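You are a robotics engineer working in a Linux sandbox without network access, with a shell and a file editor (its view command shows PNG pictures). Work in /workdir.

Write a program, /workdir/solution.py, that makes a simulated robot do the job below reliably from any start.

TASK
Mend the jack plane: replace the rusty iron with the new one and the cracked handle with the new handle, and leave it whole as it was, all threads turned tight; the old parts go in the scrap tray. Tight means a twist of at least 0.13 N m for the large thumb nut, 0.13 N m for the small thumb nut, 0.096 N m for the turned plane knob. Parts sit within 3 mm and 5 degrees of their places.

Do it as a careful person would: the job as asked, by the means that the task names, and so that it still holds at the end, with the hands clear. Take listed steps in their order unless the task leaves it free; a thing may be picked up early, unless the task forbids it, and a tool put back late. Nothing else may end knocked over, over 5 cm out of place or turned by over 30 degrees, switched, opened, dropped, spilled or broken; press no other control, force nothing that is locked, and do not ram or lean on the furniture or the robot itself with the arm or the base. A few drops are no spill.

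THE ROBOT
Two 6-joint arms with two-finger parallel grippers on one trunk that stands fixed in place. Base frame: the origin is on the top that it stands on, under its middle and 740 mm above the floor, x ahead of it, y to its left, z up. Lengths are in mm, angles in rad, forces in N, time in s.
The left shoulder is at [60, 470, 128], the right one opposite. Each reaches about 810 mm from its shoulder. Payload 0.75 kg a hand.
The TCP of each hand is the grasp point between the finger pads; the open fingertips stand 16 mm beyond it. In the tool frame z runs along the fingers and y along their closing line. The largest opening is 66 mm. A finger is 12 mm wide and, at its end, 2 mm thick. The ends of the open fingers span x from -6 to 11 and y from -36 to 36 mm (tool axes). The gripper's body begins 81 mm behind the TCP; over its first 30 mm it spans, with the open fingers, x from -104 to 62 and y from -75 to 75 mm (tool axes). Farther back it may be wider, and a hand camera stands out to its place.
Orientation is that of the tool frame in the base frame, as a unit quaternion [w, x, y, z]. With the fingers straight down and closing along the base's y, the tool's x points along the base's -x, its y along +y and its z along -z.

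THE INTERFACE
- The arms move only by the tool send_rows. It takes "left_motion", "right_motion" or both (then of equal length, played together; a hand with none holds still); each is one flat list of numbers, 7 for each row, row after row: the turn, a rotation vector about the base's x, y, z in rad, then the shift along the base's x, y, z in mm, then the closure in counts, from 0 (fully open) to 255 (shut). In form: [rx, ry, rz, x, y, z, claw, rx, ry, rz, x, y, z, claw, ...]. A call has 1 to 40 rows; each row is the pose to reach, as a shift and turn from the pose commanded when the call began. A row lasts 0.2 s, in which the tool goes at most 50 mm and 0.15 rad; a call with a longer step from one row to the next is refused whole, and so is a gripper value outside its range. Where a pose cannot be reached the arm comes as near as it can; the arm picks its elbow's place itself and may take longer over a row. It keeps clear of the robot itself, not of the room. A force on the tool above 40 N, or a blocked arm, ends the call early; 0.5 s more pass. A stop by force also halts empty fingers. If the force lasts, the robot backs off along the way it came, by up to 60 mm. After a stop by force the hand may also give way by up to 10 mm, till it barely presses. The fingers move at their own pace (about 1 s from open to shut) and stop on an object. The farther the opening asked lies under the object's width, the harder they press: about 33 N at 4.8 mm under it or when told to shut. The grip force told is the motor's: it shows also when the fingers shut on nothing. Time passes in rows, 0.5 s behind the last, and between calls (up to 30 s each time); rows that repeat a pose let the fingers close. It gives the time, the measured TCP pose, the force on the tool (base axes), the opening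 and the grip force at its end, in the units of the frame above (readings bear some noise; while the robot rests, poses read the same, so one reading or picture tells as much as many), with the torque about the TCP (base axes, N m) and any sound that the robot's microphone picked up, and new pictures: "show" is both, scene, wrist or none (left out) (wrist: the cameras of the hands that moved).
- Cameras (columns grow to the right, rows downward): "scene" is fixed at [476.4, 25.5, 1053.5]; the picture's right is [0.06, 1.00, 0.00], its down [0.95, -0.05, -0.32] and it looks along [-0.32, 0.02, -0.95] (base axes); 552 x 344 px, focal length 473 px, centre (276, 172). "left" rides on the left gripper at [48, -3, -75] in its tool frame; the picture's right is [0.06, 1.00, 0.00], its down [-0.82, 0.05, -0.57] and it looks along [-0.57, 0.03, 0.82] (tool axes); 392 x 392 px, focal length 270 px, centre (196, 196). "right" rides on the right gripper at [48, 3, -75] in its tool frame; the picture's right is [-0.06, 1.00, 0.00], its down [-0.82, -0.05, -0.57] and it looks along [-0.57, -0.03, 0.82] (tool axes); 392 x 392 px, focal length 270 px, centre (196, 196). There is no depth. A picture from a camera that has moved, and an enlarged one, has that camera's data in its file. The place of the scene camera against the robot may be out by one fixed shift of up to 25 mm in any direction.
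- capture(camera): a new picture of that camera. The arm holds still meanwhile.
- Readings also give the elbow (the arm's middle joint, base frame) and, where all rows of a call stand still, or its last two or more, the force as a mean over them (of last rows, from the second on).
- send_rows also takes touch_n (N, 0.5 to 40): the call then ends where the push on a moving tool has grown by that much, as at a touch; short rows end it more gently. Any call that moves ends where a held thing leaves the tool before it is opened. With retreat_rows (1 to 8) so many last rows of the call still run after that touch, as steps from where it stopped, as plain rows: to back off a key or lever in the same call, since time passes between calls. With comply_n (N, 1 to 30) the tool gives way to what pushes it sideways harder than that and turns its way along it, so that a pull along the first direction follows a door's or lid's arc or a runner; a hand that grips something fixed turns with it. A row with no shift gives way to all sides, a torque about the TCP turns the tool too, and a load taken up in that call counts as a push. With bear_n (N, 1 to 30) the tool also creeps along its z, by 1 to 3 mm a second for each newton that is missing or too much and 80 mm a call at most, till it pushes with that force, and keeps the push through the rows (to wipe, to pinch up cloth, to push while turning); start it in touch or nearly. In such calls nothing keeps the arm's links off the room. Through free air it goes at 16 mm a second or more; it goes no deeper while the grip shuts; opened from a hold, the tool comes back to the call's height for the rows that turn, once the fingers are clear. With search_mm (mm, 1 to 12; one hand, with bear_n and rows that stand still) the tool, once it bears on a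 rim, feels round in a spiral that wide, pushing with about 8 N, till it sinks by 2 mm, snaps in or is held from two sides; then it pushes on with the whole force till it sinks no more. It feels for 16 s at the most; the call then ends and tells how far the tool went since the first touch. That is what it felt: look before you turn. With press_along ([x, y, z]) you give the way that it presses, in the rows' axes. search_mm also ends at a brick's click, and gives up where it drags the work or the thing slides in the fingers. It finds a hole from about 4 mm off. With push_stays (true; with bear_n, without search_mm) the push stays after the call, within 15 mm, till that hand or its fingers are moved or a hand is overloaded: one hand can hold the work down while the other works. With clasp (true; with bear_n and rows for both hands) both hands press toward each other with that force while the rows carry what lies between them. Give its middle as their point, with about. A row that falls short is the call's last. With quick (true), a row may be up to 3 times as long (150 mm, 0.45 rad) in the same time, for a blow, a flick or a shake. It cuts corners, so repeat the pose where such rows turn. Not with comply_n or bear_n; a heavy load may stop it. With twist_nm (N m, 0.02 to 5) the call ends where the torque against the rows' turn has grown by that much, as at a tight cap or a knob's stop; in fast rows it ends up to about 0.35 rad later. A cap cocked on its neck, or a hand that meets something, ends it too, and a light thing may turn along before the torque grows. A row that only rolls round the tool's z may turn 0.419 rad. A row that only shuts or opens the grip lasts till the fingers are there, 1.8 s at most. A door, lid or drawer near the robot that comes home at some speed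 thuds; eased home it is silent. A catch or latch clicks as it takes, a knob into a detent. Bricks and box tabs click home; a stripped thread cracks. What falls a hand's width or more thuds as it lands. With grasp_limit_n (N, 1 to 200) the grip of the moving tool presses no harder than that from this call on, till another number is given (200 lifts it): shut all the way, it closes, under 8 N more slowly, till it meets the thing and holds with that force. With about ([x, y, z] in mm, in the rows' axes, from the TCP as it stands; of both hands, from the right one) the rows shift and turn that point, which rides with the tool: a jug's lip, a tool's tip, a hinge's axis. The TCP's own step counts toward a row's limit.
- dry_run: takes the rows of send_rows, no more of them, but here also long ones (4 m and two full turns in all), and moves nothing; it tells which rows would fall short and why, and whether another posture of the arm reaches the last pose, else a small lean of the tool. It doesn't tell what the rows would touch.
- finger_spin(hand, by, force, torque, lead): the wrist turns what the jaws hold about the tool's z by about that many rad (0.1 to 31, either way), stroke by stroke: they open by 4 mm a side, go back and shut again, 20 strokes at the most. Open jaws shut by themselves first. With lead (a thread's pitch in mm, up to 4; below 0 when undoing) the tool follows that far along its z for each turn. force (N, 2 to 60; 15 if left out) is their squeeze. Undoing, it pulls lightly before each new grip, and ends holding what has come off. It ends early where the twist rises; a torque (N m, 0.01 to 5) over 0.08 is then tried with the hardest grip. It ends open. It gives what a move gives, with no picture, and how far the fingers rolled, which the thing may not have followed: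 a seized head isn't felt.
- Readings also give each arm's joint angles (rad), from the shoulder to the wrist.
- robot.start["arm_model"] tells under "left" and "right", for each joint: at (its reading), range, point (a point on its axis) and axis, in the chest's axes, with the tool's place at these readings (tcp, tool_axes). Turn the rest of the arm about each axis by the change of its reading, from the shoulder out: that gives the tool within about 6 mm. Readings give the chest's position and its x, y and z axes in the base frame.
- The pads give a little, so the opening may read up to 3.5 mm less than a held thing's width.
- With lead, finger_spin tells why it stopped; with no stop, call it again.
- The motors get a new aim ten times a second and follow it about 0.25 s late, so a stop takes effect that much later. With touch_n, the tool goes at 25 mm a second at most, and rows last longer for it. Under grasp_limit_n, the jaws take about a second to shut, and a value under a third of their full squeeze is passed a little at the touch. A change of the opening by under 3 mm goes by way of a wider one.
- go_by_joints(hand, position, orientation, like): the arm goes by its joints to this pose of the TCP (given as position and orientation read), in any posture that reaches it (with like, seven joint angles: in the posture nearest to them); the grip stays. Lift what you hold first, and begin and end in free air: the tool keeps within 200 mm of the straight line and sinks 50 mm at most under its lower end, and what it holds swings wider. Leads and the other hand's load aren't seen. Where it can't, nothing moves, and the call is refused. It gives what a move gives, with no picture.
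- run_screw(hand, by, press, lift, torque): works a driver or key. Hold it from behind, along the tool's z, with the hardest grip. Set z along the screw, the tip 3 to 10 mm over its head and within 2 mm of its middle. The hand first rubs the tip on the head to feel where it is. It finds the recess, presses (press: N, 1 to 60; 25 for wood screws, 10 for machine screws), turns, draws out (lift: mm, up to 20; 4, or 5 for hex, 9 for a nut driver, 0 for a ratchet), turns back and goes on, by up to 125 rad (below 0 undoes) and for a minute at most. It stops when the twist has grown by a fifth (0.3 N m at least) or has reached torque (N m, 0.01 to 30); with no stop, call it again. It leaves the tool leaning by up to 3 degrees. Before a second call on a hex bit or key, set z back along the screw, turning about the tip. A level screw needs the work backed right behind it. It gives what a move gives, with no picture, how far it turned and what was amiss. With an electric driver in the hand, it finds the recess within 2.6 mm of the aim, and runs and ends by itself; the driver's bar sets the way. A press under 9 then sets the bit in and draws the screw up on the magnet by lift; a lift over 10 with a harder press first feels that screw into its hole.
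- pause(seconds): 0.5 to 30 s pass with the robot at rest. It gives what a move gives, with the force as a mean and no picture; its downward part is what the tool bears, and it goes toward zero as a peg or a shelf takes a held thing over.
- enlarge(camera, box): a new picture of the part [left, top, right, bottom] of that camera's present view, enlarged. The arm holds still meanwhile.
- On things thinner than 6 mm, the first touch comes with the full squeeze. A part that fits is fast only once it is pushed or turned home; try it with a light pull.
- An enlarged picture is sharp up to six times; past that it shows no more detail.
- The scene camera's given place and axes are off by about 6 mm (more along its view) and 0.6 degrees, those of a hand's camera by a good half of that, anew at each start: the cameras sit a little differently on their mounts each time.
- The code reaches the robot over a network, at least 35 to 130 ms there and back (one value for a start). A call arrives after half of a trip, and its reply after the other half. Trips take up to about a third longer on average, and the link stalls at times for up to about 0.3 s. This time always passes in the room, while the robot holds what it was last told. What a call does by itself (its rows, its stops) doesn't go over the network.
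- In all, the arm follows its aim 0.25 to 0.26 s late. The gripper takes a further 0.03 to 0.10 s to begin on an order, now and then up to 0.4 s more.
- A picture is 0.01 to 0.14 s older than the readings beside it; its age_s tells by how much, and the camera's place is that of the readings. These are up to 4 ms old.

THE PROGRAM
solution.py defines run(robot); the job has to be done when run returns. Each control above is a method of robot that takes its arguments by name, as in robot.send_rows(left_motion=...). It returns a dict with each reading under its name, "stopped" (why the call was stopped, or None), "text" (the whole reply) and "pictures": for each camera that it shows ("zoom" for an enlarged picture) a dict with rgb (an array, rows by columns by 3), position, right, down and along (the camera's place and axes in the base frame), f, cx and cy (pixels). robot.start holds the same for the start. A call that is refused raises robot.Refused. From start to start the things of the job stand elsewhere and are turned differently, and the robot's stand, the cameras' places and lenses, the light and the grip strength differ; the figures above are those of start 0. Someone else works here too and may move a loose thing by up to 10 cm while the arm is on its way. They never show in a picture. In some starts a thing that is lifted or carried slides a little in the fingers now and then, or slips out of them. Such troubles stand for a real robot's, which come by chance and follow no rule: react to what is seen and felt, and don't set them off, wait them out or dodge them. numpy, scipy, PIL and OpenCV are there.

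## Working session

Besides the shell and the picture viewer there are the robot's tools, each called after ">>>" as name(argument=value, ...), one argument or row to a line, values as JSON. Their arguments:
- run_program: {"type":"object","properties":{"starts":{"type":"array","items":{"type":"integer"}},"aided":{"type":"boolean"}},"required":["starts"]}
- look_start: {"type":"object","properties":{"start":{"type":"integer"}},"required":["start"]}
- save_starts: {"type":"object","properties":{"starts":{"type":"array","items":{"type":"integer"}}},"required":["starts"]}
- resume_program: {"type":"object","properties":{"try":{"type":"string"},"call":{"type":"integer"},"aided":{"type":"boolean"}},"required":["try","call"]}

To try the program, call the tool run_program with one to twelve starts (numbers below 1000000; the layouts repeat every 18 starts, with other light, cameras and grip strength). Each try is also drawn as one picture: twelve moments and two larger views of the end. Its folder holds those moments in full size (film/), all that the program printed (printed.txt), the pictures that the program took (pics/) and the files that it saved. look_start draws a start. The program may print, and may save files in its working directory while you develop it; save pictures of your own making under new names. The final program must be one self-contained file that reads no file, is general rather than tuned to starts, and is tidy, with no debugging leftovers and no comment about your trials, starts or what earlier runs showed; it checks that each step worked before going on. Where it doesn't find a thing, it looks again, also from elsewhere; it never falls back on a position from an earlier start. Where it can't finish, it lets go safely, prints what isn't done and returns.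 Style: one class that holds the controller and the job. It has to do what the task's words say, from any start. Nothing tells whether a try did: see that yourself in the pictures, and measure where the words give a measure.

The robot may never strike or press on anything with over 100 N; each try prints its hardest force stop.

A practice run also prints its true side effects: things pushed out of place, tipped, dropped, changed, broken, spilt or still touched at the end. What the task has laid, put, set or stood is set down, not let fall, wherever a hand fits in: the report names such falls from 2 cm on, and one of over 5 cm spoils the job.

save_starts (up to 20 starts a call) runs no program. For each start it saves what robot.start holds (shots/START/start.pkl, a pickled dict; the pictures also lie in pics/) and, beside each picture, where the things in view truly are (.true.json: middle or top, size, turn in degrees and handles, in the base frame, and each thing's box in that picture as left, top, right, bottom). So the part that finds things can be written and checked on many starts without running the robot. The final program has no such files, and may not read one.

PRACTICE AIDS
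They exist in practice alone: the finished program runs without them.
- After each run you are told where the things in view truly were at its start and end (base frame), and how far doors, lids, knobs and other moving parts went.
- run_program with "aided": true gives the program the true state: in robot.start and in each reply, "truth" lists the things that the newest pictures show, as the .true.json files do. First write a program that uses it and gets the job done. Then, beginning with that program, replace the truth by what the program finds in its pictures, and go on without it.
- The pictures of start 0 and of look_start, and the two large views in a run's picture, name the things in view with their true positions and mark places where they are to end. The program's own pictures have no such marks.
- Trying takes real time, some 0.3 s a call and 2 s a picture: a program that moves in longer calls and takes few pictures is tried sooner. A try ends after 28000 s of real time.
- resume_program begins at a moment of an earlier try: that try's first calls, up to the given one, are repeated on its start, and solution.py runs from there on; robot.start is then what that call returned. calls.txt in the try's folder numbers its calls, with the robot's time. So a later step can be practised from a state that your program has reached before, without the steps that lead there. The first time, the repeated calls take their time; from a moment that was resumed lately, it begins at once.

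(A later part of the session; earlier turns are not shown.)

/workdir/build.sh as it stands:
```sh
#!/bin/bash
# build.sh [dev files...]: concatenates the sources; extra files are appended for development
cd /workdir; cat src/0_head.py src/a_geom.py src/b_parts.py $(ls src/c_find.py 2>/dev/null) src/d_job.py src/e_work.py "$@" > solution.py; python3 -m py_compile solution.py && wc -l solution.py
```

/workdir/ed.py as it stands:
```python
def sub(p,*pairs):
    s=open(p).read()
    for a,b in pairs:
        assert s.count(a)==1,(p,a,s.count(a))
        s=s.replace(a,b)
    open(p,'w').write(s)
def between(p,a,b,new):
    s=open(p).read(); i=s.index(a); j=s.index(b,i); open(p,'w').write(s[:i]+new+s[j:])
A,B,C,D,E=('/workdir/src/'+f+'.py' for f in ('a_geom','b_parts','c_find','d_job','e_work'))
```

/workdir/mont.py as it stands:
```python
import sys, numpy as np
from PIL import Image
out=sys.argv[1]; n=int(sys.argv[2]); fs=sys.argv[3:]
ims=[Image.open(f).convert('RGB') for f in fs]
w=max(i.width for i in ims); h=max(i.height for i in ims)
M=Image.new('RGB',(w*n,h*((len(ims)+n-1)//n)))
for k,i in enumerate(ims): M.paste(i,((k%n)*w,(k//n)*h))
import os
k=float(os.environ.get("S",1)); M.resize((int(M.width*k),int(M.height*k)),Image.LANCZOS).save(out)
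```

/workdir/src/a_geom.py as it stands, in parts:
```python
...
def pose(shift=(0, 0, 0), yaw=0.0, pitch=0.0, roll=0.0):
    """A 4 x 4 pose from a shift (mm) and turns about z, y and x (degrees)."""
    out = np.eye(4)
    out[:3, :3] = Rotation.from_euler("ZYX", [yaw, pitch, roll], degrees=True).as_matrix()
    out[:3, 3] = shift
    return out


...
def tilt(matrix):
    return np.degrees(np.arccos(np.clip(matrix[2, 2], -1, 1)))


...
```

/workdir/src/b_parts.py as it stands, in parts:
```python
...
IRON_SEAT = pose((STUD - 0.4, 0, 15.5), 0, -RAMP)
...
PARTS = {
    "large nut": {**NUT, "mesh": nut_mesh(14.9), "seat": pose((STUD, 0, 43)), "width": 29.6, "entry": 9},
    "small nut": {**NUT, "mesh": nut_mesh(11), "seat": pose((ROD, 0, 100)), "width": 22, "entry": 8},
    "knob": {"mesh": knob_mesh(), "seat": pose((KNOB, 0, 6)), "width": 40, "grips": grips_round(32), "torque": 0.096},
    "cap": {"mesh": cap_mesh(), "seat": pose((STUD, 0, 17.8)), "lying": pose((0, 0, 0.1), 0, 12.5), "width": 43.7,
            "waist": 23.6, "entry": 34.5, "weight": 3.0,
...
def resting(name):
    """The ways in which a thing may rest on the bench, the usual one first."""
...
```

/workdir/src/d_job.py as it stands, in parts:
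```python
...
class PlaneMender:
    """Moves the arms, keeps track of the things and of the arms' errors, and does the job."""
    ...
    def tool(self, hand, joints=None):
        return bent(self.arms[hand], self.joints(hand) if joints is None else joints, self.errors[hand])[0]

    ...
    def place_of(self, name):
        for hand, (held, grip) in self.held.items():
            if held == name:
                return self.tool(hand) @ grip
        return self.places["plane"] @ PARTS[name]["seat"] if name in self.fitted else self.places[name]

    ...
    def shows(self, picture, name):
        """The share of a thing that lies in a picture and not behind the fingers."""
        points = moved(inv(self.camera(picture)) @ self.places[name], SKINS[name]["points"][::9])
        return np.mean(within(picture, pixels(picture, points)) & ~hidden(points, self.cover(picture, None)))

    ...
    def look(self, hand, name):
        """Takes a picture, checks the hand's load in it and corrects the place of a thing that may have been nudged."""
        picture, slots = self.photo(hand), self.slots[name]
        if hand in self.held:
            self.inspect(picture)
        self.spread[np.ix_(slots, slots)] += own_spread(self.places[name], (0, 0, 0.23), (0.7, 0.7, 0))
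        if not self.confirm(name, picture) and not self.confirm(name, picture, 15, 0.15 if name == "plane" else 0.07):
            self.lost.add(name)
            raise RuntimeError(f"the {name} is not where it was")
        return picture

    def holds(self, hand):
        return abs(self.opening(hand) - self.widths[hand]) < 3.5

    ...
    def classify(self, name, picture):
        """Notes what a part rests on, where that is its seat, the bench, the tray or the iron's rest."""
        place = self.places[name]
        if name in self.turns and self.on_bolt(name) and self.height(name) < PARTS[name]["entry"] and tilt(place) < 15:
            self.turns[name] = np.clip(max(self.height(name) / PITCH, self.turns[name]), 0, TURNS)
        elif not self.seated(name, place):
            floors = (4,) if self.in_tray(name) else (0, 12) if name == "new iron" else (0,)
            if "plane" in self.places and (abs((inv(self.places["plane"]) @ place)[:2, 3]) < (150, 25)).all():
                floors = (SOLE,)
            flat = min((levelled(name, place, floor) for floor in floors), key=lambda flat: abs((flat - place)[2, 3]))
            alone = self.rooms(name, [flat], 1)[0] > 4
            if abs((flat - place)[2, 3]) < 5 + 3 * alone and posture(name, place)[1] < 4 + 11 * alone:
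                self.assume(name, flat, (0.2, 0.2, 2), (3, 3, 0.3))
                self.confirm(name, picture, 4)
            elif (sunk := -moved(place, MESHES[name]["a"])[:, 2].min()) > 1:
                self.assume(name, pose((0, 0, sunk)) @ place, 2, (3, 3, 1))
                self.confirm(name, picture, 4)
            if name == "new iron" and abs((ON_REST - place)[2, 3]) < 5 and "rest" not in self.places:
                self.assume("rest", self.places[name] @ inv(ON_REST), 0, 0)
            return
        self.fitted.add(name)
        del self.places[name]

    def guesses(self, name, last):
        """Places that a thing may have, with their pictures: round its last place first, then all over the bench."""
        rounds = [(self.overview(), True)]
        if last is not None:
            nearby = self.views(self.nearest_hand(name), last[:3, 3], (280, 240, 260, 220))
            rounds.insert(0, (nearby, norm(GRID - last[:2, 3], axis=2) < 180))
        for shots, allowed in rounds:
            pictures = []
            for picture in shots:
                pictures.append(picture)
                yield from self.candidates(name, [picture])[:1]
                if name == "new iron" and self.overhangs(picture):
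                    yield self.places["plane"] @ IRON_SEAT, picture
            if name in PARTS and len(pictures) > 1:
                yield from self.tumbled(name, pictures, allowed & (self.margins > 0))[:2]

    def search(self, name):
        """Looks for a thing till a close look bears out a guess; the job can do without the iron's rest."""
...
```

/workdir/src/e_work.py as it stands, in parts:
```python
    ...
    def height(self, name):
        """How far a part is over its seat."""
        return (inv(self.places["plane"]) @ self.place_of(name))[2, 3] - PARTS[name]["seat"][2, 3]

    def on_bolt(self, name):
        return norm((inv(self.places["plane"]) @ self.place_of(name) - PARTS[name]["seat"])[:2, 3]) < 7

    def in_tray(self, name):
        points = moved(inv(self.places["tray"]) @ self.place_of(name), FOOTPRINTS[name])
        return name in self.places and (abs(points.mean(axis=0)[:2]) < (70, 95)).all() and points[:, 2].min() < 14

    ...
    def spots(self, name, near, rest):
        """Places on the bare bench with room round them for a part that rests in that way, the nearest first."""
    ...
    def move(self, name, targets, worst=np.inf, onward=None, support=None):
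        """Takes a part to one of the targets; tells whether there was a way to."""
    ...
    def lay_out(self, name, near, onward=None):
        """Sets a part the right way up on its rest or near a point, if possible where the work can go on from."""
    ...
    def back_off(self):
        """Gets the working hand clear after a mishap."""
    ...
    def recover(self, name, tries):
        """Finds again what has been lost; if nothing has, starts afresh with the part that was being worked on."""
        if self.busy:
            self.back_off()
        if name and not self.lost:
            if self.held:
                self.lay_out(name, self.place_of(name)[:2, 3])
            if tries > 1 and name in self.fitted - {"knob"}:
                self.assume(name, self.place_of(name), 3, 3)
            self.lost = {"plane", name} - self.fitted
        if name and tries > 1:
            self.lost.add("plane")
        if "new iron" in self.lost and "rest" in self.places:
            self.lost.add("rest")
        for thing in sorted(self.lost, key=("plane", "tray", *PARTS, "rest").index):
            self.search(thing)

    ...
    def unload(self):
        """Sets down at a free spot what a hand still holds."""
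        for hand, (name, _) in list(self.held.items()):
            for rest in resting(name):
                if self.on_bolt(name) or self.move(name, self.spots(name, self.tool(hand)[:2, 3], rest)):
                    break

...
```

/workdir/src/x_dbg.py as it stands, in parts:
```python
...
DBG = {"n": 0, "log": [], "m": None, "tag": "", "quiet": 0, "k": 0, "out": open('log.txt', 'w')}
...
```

View /workdir/runs/050_start248/o064.jpg

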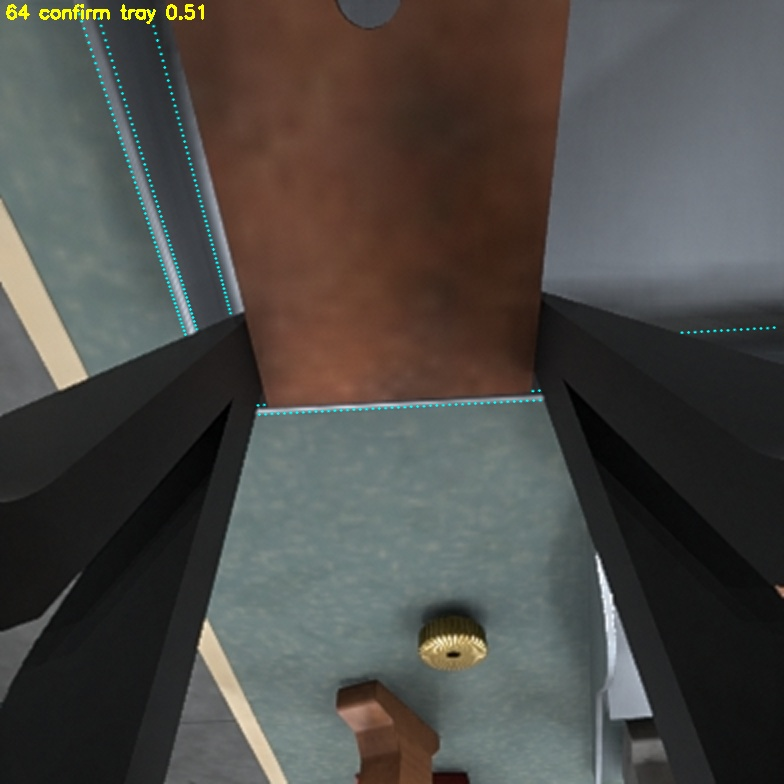

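```bash
cd /workdir && python3 - <<'E'
from ed import *
sub(D, ('''15, 0.15 if name == "plane" else 0.07):''', '''15, 0.07 if name in PARTS else 0.15):'''),
 ('''                    yield self.places["plane"] @ IRON_SEAT, picture
''', '''                    yield self.places["plane"] @ IRON_SEAT, picture
                if name not in PARTS and last is not None and self.shows(picture, name) > 0.25:
                    yield last, picture
'''))
sub(E, ('''        """Finds again what has been lost; if nothing has, starts afresh with the part that was being worked on."""
        if self.busy:
            self.back_off()
        if name and not self.lost:
            if self.held:
                self.lay_out(name, self.place_of(name)[:2, 3])
''', '''        """Finds again what has been lost; if nothing has, starts afresh with the part that was being worked on.

        A load hides much from the camera, so at every other try it is set down before the search."""
        if self.busy:
            self.back_off()
        if name and self.held and (tries % 2 == 0 or not self.lost):
            self.lay_out(name, self.place_of(name)[:2, 3])
        if name and not self.lost:
'''),
 ('''        """Sets down at a free spot what a hand still holds."""
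        for hand, (name, _) in list(self.held.items()):
            for rest in resting(name):
                if self.on_bolt(name) or self.move(name, self.spots(name, self.tool(hand)[:2, 3], rest)):
''', '''        """Sets down at a free spot what a hand still holds, unless its bolt runs through it."""
        for hand, (name, _) in list(self.held.items()):
            for rest in resting(name):
                if self.threaded(name) or self.move(name, self.spots(name, self.tool(hand)[:2, 3], rest)):
'''),
 ('''    def in_tray(self, name):
''', '''    def threaded(self, name):
        return self.on_bolt(name) and self.height(name) < PARTS[name]["entry"]

    def in_tray(self, name):
'''))
sub(D, ('''if name in self.turns and self.on_bolt(name) and self.height(name) < PARTS[name]["entry"] and tilt(place) < 15:''', '''if name in self.turns and self.threaded(name) and tilt(place) < 15:'''))
E
cat > src/x_lost.py <<'E'


_look = PlaneMender.look
def look(m, hand, name):
    r = _look(m, hand, name)
    key = (name, DBG['k'])
    if hand in m.held and name in ('tray', 'plane') and DBG['k'] in (5, 6, 10, 11) and key not in DBG.setdefault('lostonce', set()):
        DBG['lostonce'].add(key); m.lost.add(name)
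        dice = np.random.default_rng([int(m.robot.start['pictures']['scene']['rgb'].sum()), DBG['k']])
        if dice.random() < 0.6:
            a = dice.random() * 6.28; m.places[name] = pose((60 * np.cos(a), 60 * np.sin(a), 0)) @ m.places[name]
            raise RuntimeError(f"INJECTED: {name} believed 60 mm off")
        raise RuntimeError(f"INJECTED: {name} lost in place")
    return r
PlaneMender.look = look
E
./build.sh src/x_dbg.py src/x_lost.py
```

```text
2194 solution.py
```

>>> run_program(
  starts=[248,246,247,249,250,251,252,254],
  aided=true,
)

```text
start 248: the program ran to its end; ended at 2157 s after 1000 calls; force stops 0; side effects: none; picture: runs/051_start248/film.png
truly, at the start (base frame, mm): jack plane middle [109.0, 36.0, 54.0], turned 99.0 degrees; new iron middle [103.0, 286.0, 14.0], turned 112.0 degrees; lever cap middle [113.0, 14.0, 26.0], turned 99.0 degrees; new handle middle [240.0, 95.0, 47.0], turned 114.0 degrees; turned plane knob middle [128.0, -82.0, 32.0], turned 99.0 degrees; large thumb nut middle [112.0, 20.0, 50.0], turned 99.0 degrees; small thumb nut middle [94.0, 133.0, 107.0], turned 99.0 degrees; rusty iron middle [112.0, 20.0, 16.0], turned 99.0 degrees; cracked handle middle [94.0, 133.0, 53.0], turned 99.0 degrees; scrap top [160.0, -230.0, 4.0], turned 90.0 degrees; scrap tray middle [160.0, -230.0, 14.0], turned 90.0 degrees; iron rest middle [76.0, 274.0, 6.0], turned 112.0 degrees
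truly, at the end (base frame, mm): jack plane middle [106.0, 41.0, 54.0], turned 100.0 degrees; new iron middle [109.0, 24.0, 16.0], turned 101.0 degrees; lever cap middle [110.0, 18.0, 26.0], turned 100.0 degrees; new handle middle [87.0, 137.0, 53.0], turned 101.0 degrees; turned plane knob middle [127.0, -77.0, 32.0], turned 100.0 degrees; large thumb nut middle [109.0, 26.0, 50.0], turned -3.0 degrees; small thumb nut middle [88.0, 138.0, 107.0], turned 3.0 degrees; rusty iron middle [223.0, -230.0, 6.0], turned -90.0 degrees; cracked handle middle [119.0, -181.0, 51.0], turned 1.0 degrees; scrap top [160.0, -230.0, 4.0], turned 90.0 degrees; scrap tray middle [160.0, -230.0, 14.0], turned 90.0 degrees; iron rest middle [76.0, 274.0, 6.0], turned 112.0 degrees
[207] Mishap: INJECTED: tray lost in place.
[291] Mishap: INJECTED: plane believed 60 mm off.
[578] Mishap: INJECTED: tray lost in place.
[607] Mishap: the new handle is not where it was.
[634] Mishap: the plane is not where it was.
[672] Mishap: the plane is not where it was.
[686] Mishap: the plane is not where it was.
[722] Mishap: the plane is not where it was.
[736] Mishap: INJECTED: plane believed 60 mm off.
[1000] The plane is mended.

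start 246: the program ran to its end; ended at 2401 s after 1027 calls; force stops 1, the hardest at 53 N; side effects: none; picture: runs/051_start246/film.png
truly, at the start (base frame, mm): jack plane middle [114.0, -17.0, 54.0], turned 82.0 degrees; new iron middle [115.0, 311.0, 14.0], turned 84.0 degrees; lever cap middle [111.0, -40.0, 26.0], turned 82.0 degrees; new handle middle [-5.0, 156.0, 47.0], turned -178.0 degrees; turned plane knob middle [97.0, -136.0, 32.0], turned 82.0 degrees; large thumb nut middle [112.0, -33.0, 50.0], turned 82.0 degrees; small thumb nut middle [128.0, 80.0, 107.0], turned 82.0 degrees; rusty iron middle [112.0, -34.0, 16.0], turned 82.0 degrees; cracked handle middle [128.0, 80.0, 53.0], turned 82.0 degrees; scrap top [160.0, -280.0, 4.0], turned 90.0 degrees; scrap tray middle [160.0, -280.0, 14.0], turned 90.0 degrees; iron rest middle [85.0, 314.0, 6.0], turned 84.0 degrees
truly, at the end (base frame, mm): jack plane middle [115.0, -12.0, 54.0], turned 80.0 degrees; new iron middle [112.0, -29.0, 16.0], turned 81.0 degrees; lever cap middle [111.0, -35.0, 26.0], turned 80.0 degrees; new handle middle [131.0, 84.0, 53.0], turned 80.0 degrees; turned plane knob middle [95.0, -130.0, 32.0], turned 80.0 degrees; large thumb nut middle [112.0, -28.0, 50.0], turned 6.0 degrees; small thumb nut middle [131.0, 85.0, 107.0], turned 115.0 degrees; rusty iron middle [209.0, -277.0, 6.0], turned 91.0 degrees; cracked handle middle [110.0, -240.0, 51.0], turned -179.0 degrees; scrap top [160.0, -280.0, 4.0], turned 90.0 degrees; scrap tray middle [160.0, -280.0, 14.0], turned 90.0 degrees; iron rest middle [85.0, 314.0, 6.0], turned 84.0 degrees
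[204] Mishap: INJECTED: tray believed 60 mm off.
[242] Mishap: the tray is not to be found.
[246] Mishap: the right arm stopped in row 7 (right hand): the force on the tool passed its limit at 53 N (the readings are from after the stop); the commanded pose is now the measured one.
[417] Mishap: INJECTED: plane lost in place.
[728] Mishap: INJECTED: tray believed 60 mm off.
[781] Mishap: INJECTED: plane believed 60 mm off.
[1027] The plane is mended.

start 247: the program ran to its end; ended at 1813 s after 844 calls; force stops 0; side effects: none; picture: runs/051_start247/film.png
truly, at the start (base frame, mm): jack plane middle [164.0, 83.0, 54.0], turned 107.0 degrees; new iron middle [301.0, 309.0, 14.0], turned 82.0 degrees; lever cap middle [170.0, 61.0, 26.0], turned 107.0 degrees; new handle middle [127.0, 333.0, 47.0], turned -109.0 degrees; turned plane knob middle [198.0, -32.0, 32.0], turned 107.0 degrees; large thumb nut middle [168.0, 67.0, 50.0], turned 107.0 degrees; small thumb nut middle [135.0, 177.0, 107.0], turned 107.0 degrees; rusty iron middle [168.0, 67.0, 16.0], turned 107.0 degrees; cracked handle middle [135.0, 177.0, 53.0], turned 107.0 degrees; scrap top [210.0, -230.0, 4.0], turned 90.0 degrees; iron rest middle [272.0, 313.0, 6.0], turned 82.0 degrees; scrap tray middle [210.0, -230.0, 14.0], turned 90.0 degrees
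truly, at the end (base frame, mm): jack plane middle [160.0, 95.0, 54.0], turned 105.0 degrees; new iron middle [165.0, 78.0, 16.0], turned 105.0 degrees; lever cap middle [166.0, 73.0, 26.0], turned 105.0 degrees; new handle middle [136.0, 190.0, 53.0], turned 105.0 degrees; turned plane knob middle [191.0, -21.0, 32.0], turned 105.0 degrees; large thumb nut middle [164.0, 80.0, 50.0], turned -101.0 degrees; small thumb nut middle [135.0, 190.0, 107.0], turned -127.0 degrees; rusty iron middle [257.0, -229.0, 6.0], turned 90.0 degrees; cracked handle middle [163.0, -266.0, 51.0], turned 180.0 degrees; scrap top [210.0, -230.0, 4.0], turned 90.0 degrees; iron rest middle [272.0, 313.0, 6.0], turned 82.0 degrees; scrap tray middle [210.0, -230.0, 14.0], turned 90.0 degrees
[136] Mishap: the left arm stopped in row 33 (left hand): the held thing left the tool; the commanded pose is now the measured one.
[209] Mishap: INJECTED: tray lost in place.
[252] Mishap: INJECTED: plane believed 60 mm off.
[577] Mishap: INJECTED: tray believed 60 mm off.
[626] Mishap: INJECTED: plane believed 60 mm off.
[844] The plane is mended.

start 249: the program ran to its end; ended at 2057 s after 931 calls; force stops 0; side effects: none; picture: runs/051_start249/film.png
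truly, at the start (base frame, mm): jack plane middle [139.0, 92.0, 54.0], turned 78.0 degrees; new iron middle [262.0, 335.0, 14.0], turned 89.0 degrees; lever cap middle [135.0, 70.0, 26.0], turned 78.0 degrees; new handle middle [91.0, 114.0, 30.0], turned 141.0 degrees; turned plane knob middle [115.0, -26.0, 32.0], turned 78.0 degrees; large thumb nut middle [136.0, 76.0, 50.0], turned 78.0 degrees; small thumb nut middle [159.0, 188.0, 107.0], turned 78.0 degrees; rusty iron middle [136.0, 75.0, 16.0], turned 78.0 degrees; cracked handle middle [159.0, 188.0, 53.0], turned 78.0 degrees; scrap top [160.0, -230.0, 4.0], turned 90.0 degrees; iron rest middle [232.0, 336.0, 6.0], turned 89.0 degrees; scrap tray middle [160.0, -230.0, 14.0], turned 90.0 degrees
truly, at the end (base frame, mm): jack plane middle [140.0, 99.0, 54.0], turned 76.0 degrees; new iron middle [136.0, 81.0, 15.0], turned 76.0 degrees; lever cap middle [135.0, 76.0, 26.0], turned 76.0 degrees; new handle middle [163.0, 193.0, 53.0], turned 76.0 degrees; turned plane knob middle [111.0, -18.0, 32.0], turned 76.0 degrees; large thumb nut middle [136.0, 83.0, 50.0], turned 16.0 degrees; small thumb nut middle [163.0, 194.0, 107.0], turned -173.0 degrees; rusty iron middle [208.0, -229.0, 6.0], turned -90.0 degrees; cracked handle middle [118.0, -186.0, 51.0], turned 0.0 degrees; scrap top [160.0, -230.0, 4.0], turned 90.0 degrees; iron rest middle [232.0, 336.0, 6.0], turned 89.0 degrees; scrap tray middle [160.0, -230.0, 14.0], turned 90.0 degrees
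[251] Mishap: INJECTED: tray lost in place.
[307] Mishap: INJECTED: plane believed 60 mm off.
[405] Mishap: the large nut is not where it was.
[668] Mishap: INJECTED: tray believed 60 mm off.
[709] Mishap: INJECTED: plane lost in place.
[931] The plane is mended.

start 250: the program ran to its end; ended at 2147 s after 971 calls; force stops 0; side effects: none; picture: runs/051_start250/film.png
truly, at the start (base frame, mm): jack plane middle [198.0, -7.0, 54.0], turned 97.0 degrees; new iron middle [208.0, 346.0, 14.0], turned 106.0 degrees; lever cap middle [201.0, -29.0, 26.0], turned 97.0 degrees; new handle middle [57.0, 128.0, 47.0], turned -160.0 degrees; turned plane knob middle [214.0, -126.0, 32.0], turned 97.0 degrees; large thumb nut middle [200.0, -23.0, 50.0], turned 97.0 degrees; small thumb nut middle [185.0, 90.0, 107.0], turned 97.0 degrees; rusty iron middle [200.0, -23.0, 16.0], turned 97.0 degrees; cracked handle middle [185.0, 90.0, 53.0], turned 97.0 degrees; scrap top [210.0, -280.0, 4.0], turned 90.0 degrees; scrap tray middle [210.0, -280.0, 14.0], turned 90.0 degrees; iron rest middle [180.0, 337.0, 6.0], turned 106.0 degrees
truly, at the end (base frame, mm): jack plane middle [197.0, -13.0, 54.0], turned 96.0 degrees; new iron middle [199.0, -31.0, 15.0], turned 96.0 degrees; lever cap middle [200.0, -36.0, 26.0], turned 96.0 degrees; new handle middle [187.0, 84.0, 53.0], turned 96.0 degrees; turned plane knob middle [209.0, -132.0, 32.0], turned 96.0 degrees; large thumb nut middle [199.0, -29.0, 50.0], turned -176.0 degrees; small thumb nut middle [187.0, 84.0, 107.0], turned -150.0 degrees; rusty iron middle [166.0, -283.0, 6.0], turned 90.0 degrees; cracked handle middle [256.0, -320.0, 51.0], turned -180.0 degrees; scrap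 top [210.0, -280.0, 4.0], turned 90.0 degrees; iron rest middle [180.0, 337.0, 6.0], turned 106.0 degrees; scrap tray middle [210.0, -280.0, 14.0], turned 90.0 degrees
[199] Mishap: INJECTED: tray lost in place.
[238] Mishap: the tray is not to be found.
[346] Mishap: INJECTED: plane believed 60 mm off.
[648] Mishap: INJECTED: tray believed 60 mm off.
[691] Mishap: INJECTED: plane believed 60 mm off.
[971] The plane is mended.

start 251: the program ran to its end; ended at 1882 s after 830 calls; force stops 0; side effects: none; picture: runs/051_start251/film.png
truly, at the start (base frame, mm): jack plane middle [166.0, 23.0, 54.0], turned 77.0 degrees; new iron middle [184.0, 303.0, 14.0], turned 64.0 degrees; lever cap middle [161.0, 2.0, 26.0], turned 77.0 degrees; new handle middle [10.0, 128.0, 47.0], turned 116.0 degrees; turned plane knob middle [140.0, -94.0, 32.0], turned 77.0 degrees; large thumb nut middle [162.0, 8.0, 50.0], turned 77.0 degrees; small thumb nut middle [187.0, 119.0, 107.0], turned 77.0 degrees; rusty iron middle [162.0, 7.0, 16.0], turned 77.0 degrees; cracked handle middle [187.0, 119.0, 53.0], turned 77.0 degrees; scrap top [160.0, -280.0, 4.0], turned 90.0 degrees; iron rest middle [157.0, 316.0, 6.0], turned 64.0 degrees; scrap tray middle [160.0, -280.0, 14.0], turned 90.0 degrees
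truly, at the end (base frame, mm): jack plane middle [163.0, 35.0, 54.0], turned 75.0 degrees; new iron middle [159.0, 17.0, 16.0], turned 75.0 degrees; lever cap middle [156.0, 12.0, 26.0], turned 75.0 degrees; new handle middle [188.0, 129.0, 53.0], turned 75.0 degrees; turned plane knob middle [132.0, -81.0, 32.0], turned 75.0 degrees; large thumb nut middle [159.0, 19.0, 50.0], turned 92.0 degrees; small thumb nut middle [188.0, 129.0, 107.0], turned -124.0 degrees; rusty iron middle [211.0, -274.0, 6.0], turned 90.0 degrees; cracked handle middle [116.0, -239.0, 51.0], turned 0.0 degrees; scrap top [160.0, -280.0, 4.0], turned 90.0 degrees; iron rest middle [157.0, 316.0, 6.0], turned 64.0 degrees; scrap tray middle [160.0, -280.0, 14.0], turned 90.0 degrees
[186] Mishap: INJECTED: tray lost in place.
[231] Mishap: INJECTED: plane believed 60 mm off.
[559] Mishap: INJECTED: tray believed 60 mm off.
[602] Mishap: INJECTED: plane believed 60 mm off.
[830] The plane is mended.

start 252: the program ran to its end; ended at 2131 s after 999 calls; force stops 0; side effects: none; picture: runs/051_start252/film.png
truly, at the start (base frame, mm): jack plane middle [164.0, -20.0, 54.0], turned 113.0 degrees; new iron middle [243.0, 322.0, 14.0], turned 75.0 degrees; lever cap middle [173.0, -41.0, 26.0], turned 113.0 degrees; new handle middle [53.0, 199.0, 47.0], turned -3.0 degrees; turned plane knob middle [212.0, -130.0, 32.0], turned 113.0 degrees; large thumb nut middle [171.0, -35.0, 50.0], turned 113.0 degrees; small thumb nut middle [126.0, 70.0, 107.0], turned 113.0 degrees; rusty iron middle [171.0, -35.0, 16.0], turned 113.0 degrees; cracked handle middle [126.0, 70.0, 53.0], turned 113.0 degrees; scrap top [210.0, -280.0, 4.0], turned 90.0 degrees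; scrap tray middle [210.0, -280.0, 14.0], turned 90.0 degrees; iron rest middle [214.0, 330.0, 6.0], turned 75.0 degrees
truly, at the end (base frame, mm): jack plane middle [170.0, -13.0, 54.0], turned 103.0 degrees; new iron middle [173.0, -30.0, 16.0], turned 103.0 degrees; lever cap middle [175.0, -35.0, 26.0], turned 103.0 degrees; new handle middle [147.0, 83.0, 53.0], turned 104.0 degrees; turned plane knob middle [197.0, -129.0, 32.0], turned 103.0 degrees; large thumb nut middle [173.0, -28.0, 50.0], turned 171.0 degrees; small thumb nut middle [148.0, 83.0, 107.0], turned 143.0 degrees; rusty iron middle [258.0, -281.0, 6.0], turned -90.0 degrees; cracked handle middle [162.0, -298.0, 51.0], turned -179.0 degrees; scrap top [210.0, -280.0, 4.0], turned 90.0 degrees; iron rest middle [214.0, 330.0, 6.0], turned 75.0 degrees; scrap tray middle [210.0, -280.0, 14.0], turned 90.0 degrees
[202] Mishap: INJECTED: tray lost in place.
[245] Mishap: INJECTED: plane lost in place.
[538] Mishap: INJECTED: tray believed 60 mm off.
[590] Mishap: the left arm stopped in row 7 (left hand): the held thing left the tool; the commanded pose is now the measured one.
[619] Mishap: INJECTED: plane believed 60 mm off.
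[631] Mishap: the new handle is not where it was.
[716] Mishap: the left arm stopped in row 7 (left hand): the held thing left the tool; the commanded pose is now the measured one.
[999] The plane is mended.

start 254: the program ran to its end; ended at 1781 s after 819 calls; force stops 0; side effects: none; picture: runs/051_start254/film.png
truly, at the start (base frame, mm): jack plane middle [161.0, 28.0, 54.0], turned 111.0 degrees; new iron middle [262.0, 318.0, 14.0], turned 107.0 degrees; lever cap middle [170.0, 7.0, 26.0], turned 111.0 degrees; new handle middle [33.0, 146.0, 47.0], turned -96.0 degrees; turned plane knob middle [205.0, -84.0, 32.0], turned 111.0 degrees; large thumb nut middle [167.0, 13.0, 50.0], turned 111.0 degrees; small thumb nut middle [125.0, 119.0, 107.0], turned 111.0 degrees; rusty iron middle [167.0, 13.0, 16.0], turned 111.0 degrees; cracked handle middle [125.0, 119.0, 53.0], turned 111.0 degrees; scrap top [160.0, -230.0, 4.0], turned 90.0 degrees; iron rest middle [233.0, 309.0, 6.0], turned 107.0 degrees; scrap tray middle [160.0, -230.0, 14.0], turned 90.0 degrees
truly, at the end (base frame, mm): jack plane middle [155.0, 44.0, 54.0], turned 110.0 degrees; new iron middle [161.0, 28.0, 16.0], turned 110.0 degrees; lever cap middle [163.0, 22.0, 26.0], turned 111.0 degrees; new handle middle [120.0, 135.0, 53.0], turned 111.0 degrees; turned plane knob middle [197.0, -68.0, 32.0], turned 110.0 degrees; large thumb nut middle [160.0, 29.0, 50.0], turned 148.0 degrees; small thumb nut middle [121.0, 136.0, 107.0], turned 86.0 degrees; rusty iron middle [223.0, -229.0, 6.0], turned -90.0 degrees; cracked handle middle [120.0, -186.0, 51.0], turned 0.0 degrees; scrap top [160.0, -230.0, 4.0], turned 90.0 degrees; iron rest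 middle [233.0, 309.0, 6.0], turned 107.0 degrees; scrap tray middle [160.0, -230.0, 14.0], turned 90.0 degrees
[194] Mishap: INJECTED: tray believed 60 mm off.
[235] Mishap: INJECTED: plane believed 60 mm off.
[574] Mishap: INJECTED: tray lost in place.
[617] Mishap: INJECTED: plane believed 60 mm off.
[819] The plane is mended.
```

```bash
cd /workdir; grep -n -B7 "plane is not where" runs/051_start248/log.txt | cut -c1-170; grep -n -B5 "new handle is not where" runs/051_start248/log.txt | cut -c1-170
```

```text
733-[629-630 t1443] glide left at [220. 104. 111.] miss [0.4 0.2 0.2] [-0.1 -0.5 -0.4] F [-0.3, 0.7, -1.1] w 23.3
734-[630-631 t1445] glide left at [220. 104. 123.] miss [ 0.4  0.5 -0.1] [-0.8 -0.9 -1.8] F [0.1, 0.6, -0.4] w 23.3
735-   fit o184 inspect  share 0.94 step [ 0.1 -0.4 -0. ] [ 0.6 -0.2  0.1]
736-[632-633 t1450] travel left at [ 89. 134. 211.] miss [ 0.4  0.3 -0. ] [ 0.1 -0.7 -2.9] F [0.2, -0.8, 0.5] w 23.3
737-   fit o185 inspect  share 0.96 step [ 0.1 -0.   0. ] [0.2 0.1 0.1]
738-   fit o186 confirm plane share 0.00 step [-0.  0.  0.] [ 0.  0. -0.]
739-   fit o187 confirm plane share 0.00 step [-0.  0.  0.] [ 0.  0. -0.]
740:!!!! Mishap: the plane is not where it was.
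--
785-[667-668 t1518] glide left at [200.  81. 111.] miss [0.5 0.2 0.3] [ 0.2  0.4 -1.4] F [0.2, 0.3, -0.5] w 23.7
786-[668-669 t1520] glide left at [200.  81. 123.] miss [0.4 0.  0.2] [ 0.4 -0.1 -1.2] F [-0.1, -0.5, -1.2] w 23.7
787-   fit o197 inspect  share 0.82 step [-0.2 -0.6 -0.1] [-1.5  0.1 -1.3]
788-[670-671 t1524] travel left at [ 90. 138. 212.] miss [0.6 0.3 0.1] [-0.2  0.1 -2.6] F [0.0, -1.9, 0.7] w 23.7
789-   fit o198 inspect  share 0.78 step [ 0.  -2.5  0.1] [ 3.5  0.1 -1.2]
790-   fit o199 confirm plane share 0.00 step [-0.  0. -0.] [ 0.  0. -0.]
791-   fit o200 confirm plane share 0.00 step [-0.  0. -0.] [ 0.  0. -0.]
792:!!!! Mishap: the plane is not where it was.
--
811-   fit o204 confirm plane share 0.84 step [-0.   0.  -0.1] [-0.4 -0.9 -0.1]
812-[678-684 t1560] study left plane True [104.9  35.7   0. ] y98.3 t0.0 fitted False TRUE jack plan [109, 39, 54] 99 0
813-[684-684 t1560] plan new handle left tool tilt 0 -> [ 90.9 132.4   6. ] y98.3 t0.0
814-[684-685 t1566] travel left at [ 90. 138. 213.] miss [0.6 0.2 0.2] [ 0.  -0.7 -3.6] F [0.7, -0.6, -0.6] w 23.7
815-   fit o205 inspect  share 0.80 step [-0.1 -0.2  0.1] [ 0.1 -0.1 -0.1]
816-   fit o206 confirm plane share 0.00 step [-0.  0. -0.] [-0.  0.  0.]
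817-   fit o207 confirm plane share 0.00 step [-0.  0. -0.] [-0.  0.  0.]
818:!!!! Mishap: the plane is not where it was.
--
863-[717-718 t1632] glide left at [200.  81. 111.] miss [0.4 0.1 0. ] [ 0.3 -0.7 -2.4] F [-0.1, -0.1, 0.2] w 23.5
864-[718-719 t1634] glide left at [200.  81. 123.] miss [ 0.3  0.3 -0. ] [ 0.3 -0.7 -1.3] F [-0.4, -0.5, -0.9] w 23.5
865-   fit o217 inspect  share 0.96 step [-0.4 -0.3  0.2] [0.5 0.  0.1]
866-[720-721 t1639] travel left at [ 91. 135. 211.] miss [ 0.7  0.1 -0.1] [ 0.3  0.5 -3.2] F [0.0, -1.5, 0.7] w 23.5
867-   fit o218 inspect  share 0.94 step [-0.  -0.1 -0.1] [0.2 0.  0. ]
868-   fit o219 confirm plane share 0.00 step [ 0. -0. -0.] [ 0. -0.  0.]
869-   fit o220 confirm plane share 0.00 step [ 0. -0. -0.] [ 0. -0.  0.]
870:!!!! Mishap: the plane is not where it was.
691-[602-602 t1377] plan new handle left tool tilt 0 -> [ 89.7 131.2   6.1] y98.1 t0.0
692-[603-605 t1388] travel right at [ 310. -430.  316.] miss [ 0.2  0.3 -0.3] [ 0.8 -0.4 -0.5] F [1.3, -1.1, -0.9] w 36.5
693-[603-606 t1393] travel left at [236.  89. 152.] miss [-0.1 -0.1 -0.1] [ 0.7 -0.5  1.3] F [0.3, -1.5, -0.6] w 36.4
694-   fit o174 confirm new handle share 0.11 step [-0.1  0.2  0. ] [-1. -2.  1.]
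695-   fit o175 confirm new handle share 0.16 step [-0.1  0.2  0.1] [-1.1 -1.8  0.6]
696:!!!! Mishap: the new handle is not where it was.
```

```bash
cd /workdir && awk '/INJECTED: tray lost/{f=1} f{print; n++} n>60{exit}' runs/051_start250/log.txt | grep -v '"", line\|travel\|glide' | cut -c1-150
```

```text
!!!! Mishap: INJECTED: tray lost in place.

---- recover rusty iron {'tray'}
[204-204 t518] candidates tray  TRUE scrap tra [210, -280, 14] 90 0
[207-207 t534] candidates tray  TRUE scrap tra [210, -280, 14] 90 0
[209-209 t541] candidates tray  TRUE scrap tra [210, -280, 14] 90 0
[211-211 t547] candidates tray  TRUE scrap tra [210, -280, 14] 90 0
[214-214 t561] candidates tray  TRUE scrap tra [210, -280, 14] 90 0
[216-216 t567] candidates tray  TRUE scrap tra [210, -280, 14] 90 0
[219-219 t580] candidates tray  TRUE scrap tra [210, -280, 14] 90 0
[221-221 t584] candidates tray  TRUE scrap tra [210, -280, 14] 90 0
   fit o057 confirm tray share 0.88 step [ 0.   0.2 -0.6] [-3.1  2.4  0. ]
   fit o058 confirm tray share 0.00 step [-0. -0.  0.] [0. 0. 0.]
[221-223 t589] study right tray False [ 213.2 -280.    -0. ] y89.5 t0.0 fitted False TRUE scrap tra [210, -280, 14] 90 0
[225-225 t592] candidates tray  TRUE scrap tra [210, -280, 14] 90 0
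[229-229 t608] candidates tray  TRUE scrap tra [210, -280, 14] 90 0
[231-231 t612] candidates tray  TRUE scrap tra [210, -280, 14] 90 0
[234-234 t625] candidates tray  TRUE scrap tra [210, -280, 14] 90 0
[236-236 t629] candidates tray  TRUE scrap tra [210, -280, 14] 90 0
[238-238 t635] candidates tray  TRUE scrap tra [210, -280, 14] 90 0
!!!! Mishap: the tray is not to be found.

---- recover rusty iron {'tray'}
[238-238 t635] plan rusty iron None
[238-238 t635] plan rusty iron right tool tilt 0 -> [ 260. -420.    2.] y0.0 t0.0
   fit o059 inspect  share 0.99 step [-0.1 -0.4 -0.2] [ 0.   0.1 -0.8]
[242-243 t652] settle right at [ 311. -420.   28.] miss [ 0.1 -0.1 -0.1] [-0.8  0.4 -0.7] F [-0.7, 0.0, -3.6] w 46.6
```

```bash
cd /workdir && S=0.5 python3 mont.py m.jpg 3 runs/051_start248/o{174,185,186,198,199}.jpg runs/051_start250/o058.jpg; sed -n '/^def outline/,$p' src/a_geom.py
```

```text
def outline(picture, mesh, view, cover=None, spacing=4.0, most=900):
    """Points on the edges of the mesh that the picture shows, with the edges' numbers and normals in it."""
    seen = placed(mesh, view)
    one, two = (seen["one"] * seen["a"]).sum(axis=1) < 0, (seen["two"] * seen["a"]).sum(axis=1) < 0
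    edges = np.flatnonzero((one != two) | (mesh["sharp"] & one))
    a, b = seen["a"][edges], seen["b"][edges]
    depth = np.maximum((a[:, 2] + b[:, 2]) / 2, 60)
    lengths = norm(np.cross(b - a, unit(a + b)), axis=1) * picture["f"] / depth
    ends = np.cumsum(lengths)
    along = np.arange(spacing / 2, ends[-1], spacing)
    which = np.searchsorted(ends, along)
    share = 1 - (ends[which] - along) / lengths[which]
    points = a[which] + share[:, None] * (b - a)[which]
    keep = np.flatnonzero((points[:, 2] > 20) & within(picture, pixels(picture, points)))
    keep = keep[::1 + len(keep) // (2 * most)]
    keep = keep[~hidden(points[keep], seen if cover is None else joined(seen, cover))]
    which, share, points = which[keep], share[keep], points[keep]
    places = pixels(picture, points)
    normals = unit(pixels(picture, points + 0.1 * unit(b - a)[which]) - places) @ [[0, 1], [-1, 0]]
    outward = pixels(picture, points + 0.1 * unit(seen["one"] + seen["two"])[edges[which]]) - places
    normals *= np.where((normals * outward).sum(axis=1) < 0, -1, 1)[:, None]
    return {"points": points, "places": places, "normals": normals, "edges": edges[which], "share": share,
            "rim": (one != two)[edges[which]]}


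def edge_peaks(picture, line, reach):
    """Colour steps across an outline within so many pixels: their offsets and weights."""
    if "soft" not in picture:
        picture["soft"] = cv2.GaussianBlur(np.sqrt(picture["rgb"].astype(np.float32) * 255), (0, 0), 0.7)
    offsets = np.arange(-np.ceil(reach) - 2, np.ceil(reach) + 3)
    across = line["places"][:, None] + offsets[None, :, None] * line["normals"][:, None]
    aside = (line["normals"] @ [[0, 1], [-1, 0]])[:, None] * 1.5
    colours = sum(sampled(picture["soft"], across + k * aside) for k in (-1, 0, 1)) / 3
    slope = norm(colours[:, 2:] - colours[:, :-2], axis=2) / 2
    low, middle, high = slope[:, :-2], slope[:, 1:-1], slope[:, 2:]
    peak = (middle >= low) & (middle > high) & within(picture, across[:, 2:-2], 1)
    place = offsets[2:-2] + 0.5 * (low - high) / np.minimum(low - 2 * middle + high, -1e-3) * peak
    return place, peak * np.clip((middle - 2.5) / 9, 0, 1) * (0.6 + 0.4 * middle / (middle.max(axis=1)[:, None] + 1e-6))


def edge_slopes(picture, line, view):
    """How far each outline point moves along its normal for a small step of the mesh in its own frame."""
    points, normals = line["points"], line["normals"]
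    pull = np.c_[normals, -(normals * points[:, :2]).sum(axis=1) / points[:, 2]] * picture["f"] / points[:, 2:]
    pull = pull @ view[:3, :3]
    return np.c_[np.cross(moved(inv(view), points), pull), pull]


def fit_edges(pictures, mesh, view, spread, cover=None, reaches=(8, 4, 2), centre=None):
    """Lays the mesh on the edges in pictures taken from one place.

    view is the mesh's pose in the camera's frame, spread the covariance of its step from centre and
    reaches the search widths in pixels of the first picture. Gives the view, the share of outline that
    found an edge and the view's covariance."""
    centre = view if centre is None else centre
    prior, share, stiffness = inv(spread), 0.0, inv(spread)
    for reach in reaches:
        sets = []
        for picture in pictures:
            line = outline(picture, mesh, view, cover)
            zoom = picture["f"] / pictures[0]["f"]
            if len(line["points"]) > 5:
                sets.append((edge_slopes(picture, line, view), *edge_peaks(picture, line, reach * zoom), zoom))
        if not sets:
            return view, 0.0, spread
        start, step = step_of(inv(centre) @ view), np.zeros(6)
        for width in np.geomspace(reach / 2, reach / 4, 6):
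            stiffness, push, found = prior.copy(), -prior @ (start + step), []
            for slopes, offsets, weights, zoom in sets:
                sigma = max(width * zoom, 0.7)
                misses = offsets - (slopes @ step)[:, None]
                likely = weights * np.exp(-0.5 * (misses / sigma) ** 2)
                total = likely.sum(axis=1)
                trust = total / (total + 0.15)
                scale = trust / (EDGE_SLACK * sigma) ** 2
                stiffness += slopes.T @ (slopes * scale[:, None])
                push += slopes.T @ (scale * (likely * misses).sum(axis=1) / (total + 1e-9))
                found.append(total > 0.15)
            step += np.linalg.solve(stiffness, push)
            share = np.concatenate(found).mean()
        view = view @ nudge(step)
    return view, share, inv(stiffness)


def camera_spread(view, degrees, mm):
    """The covariance of a mesh's step, for a camera that is unsure by so much about its own axes."""
    slopes = np.transpose([step_of(inv(view) @ nudge(step) @ view) for step in np.eye(6) * 1e-4]) / 1e-4
    return slopes @ np.diag(np.r_[np.radians(degrees) * np.ones(3), mm * np.ones(3)] ** 2) @ slopes.T


def own_spread(place, degrees, mm):
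    """The covariance of the step of a thing at that place, unsure by so much about the base's axes."""
    axes = np.kron(np.eye(2), place[:3, :3].T)
    return axes @ np.diag(np.r_[np.radians(degrees) * np.ones(3), mm * np.ones(3)] ** 2) @ axes.T


def best_fit(picture, mesh, centre, spread, cover=None, starts=1):
    """The best of so many fits that begin round the centre, each searching as widely as the spread asks."""
    line = outline(picture, mesh, centre, cover)
    if len(line["points"]) < 20:
        return centre, 0.0, spread
    slopes = edge_slopes(picture, line, centre)
    doubt = np.sqrt(np.percentile(((slopes @ spread) * slopes).sum(axis=1), 80))
    reaches = [reach for reach in (16, 8) if reach < 4 * doubt] + [4, 2]
    steps = np.random.default_rng(0).multivariate_normal(np.zeros(6), spread, starts)
    steps[:2] = 0
    fits = [fit_edges([picture], mesh, centre @ nudge(step), spread, cover, (4, 2) if k == 1 else reaches, centre)
            for k, step in enumerate(steps)]
    return max(fits, key=lambda fit: fit[1])
```

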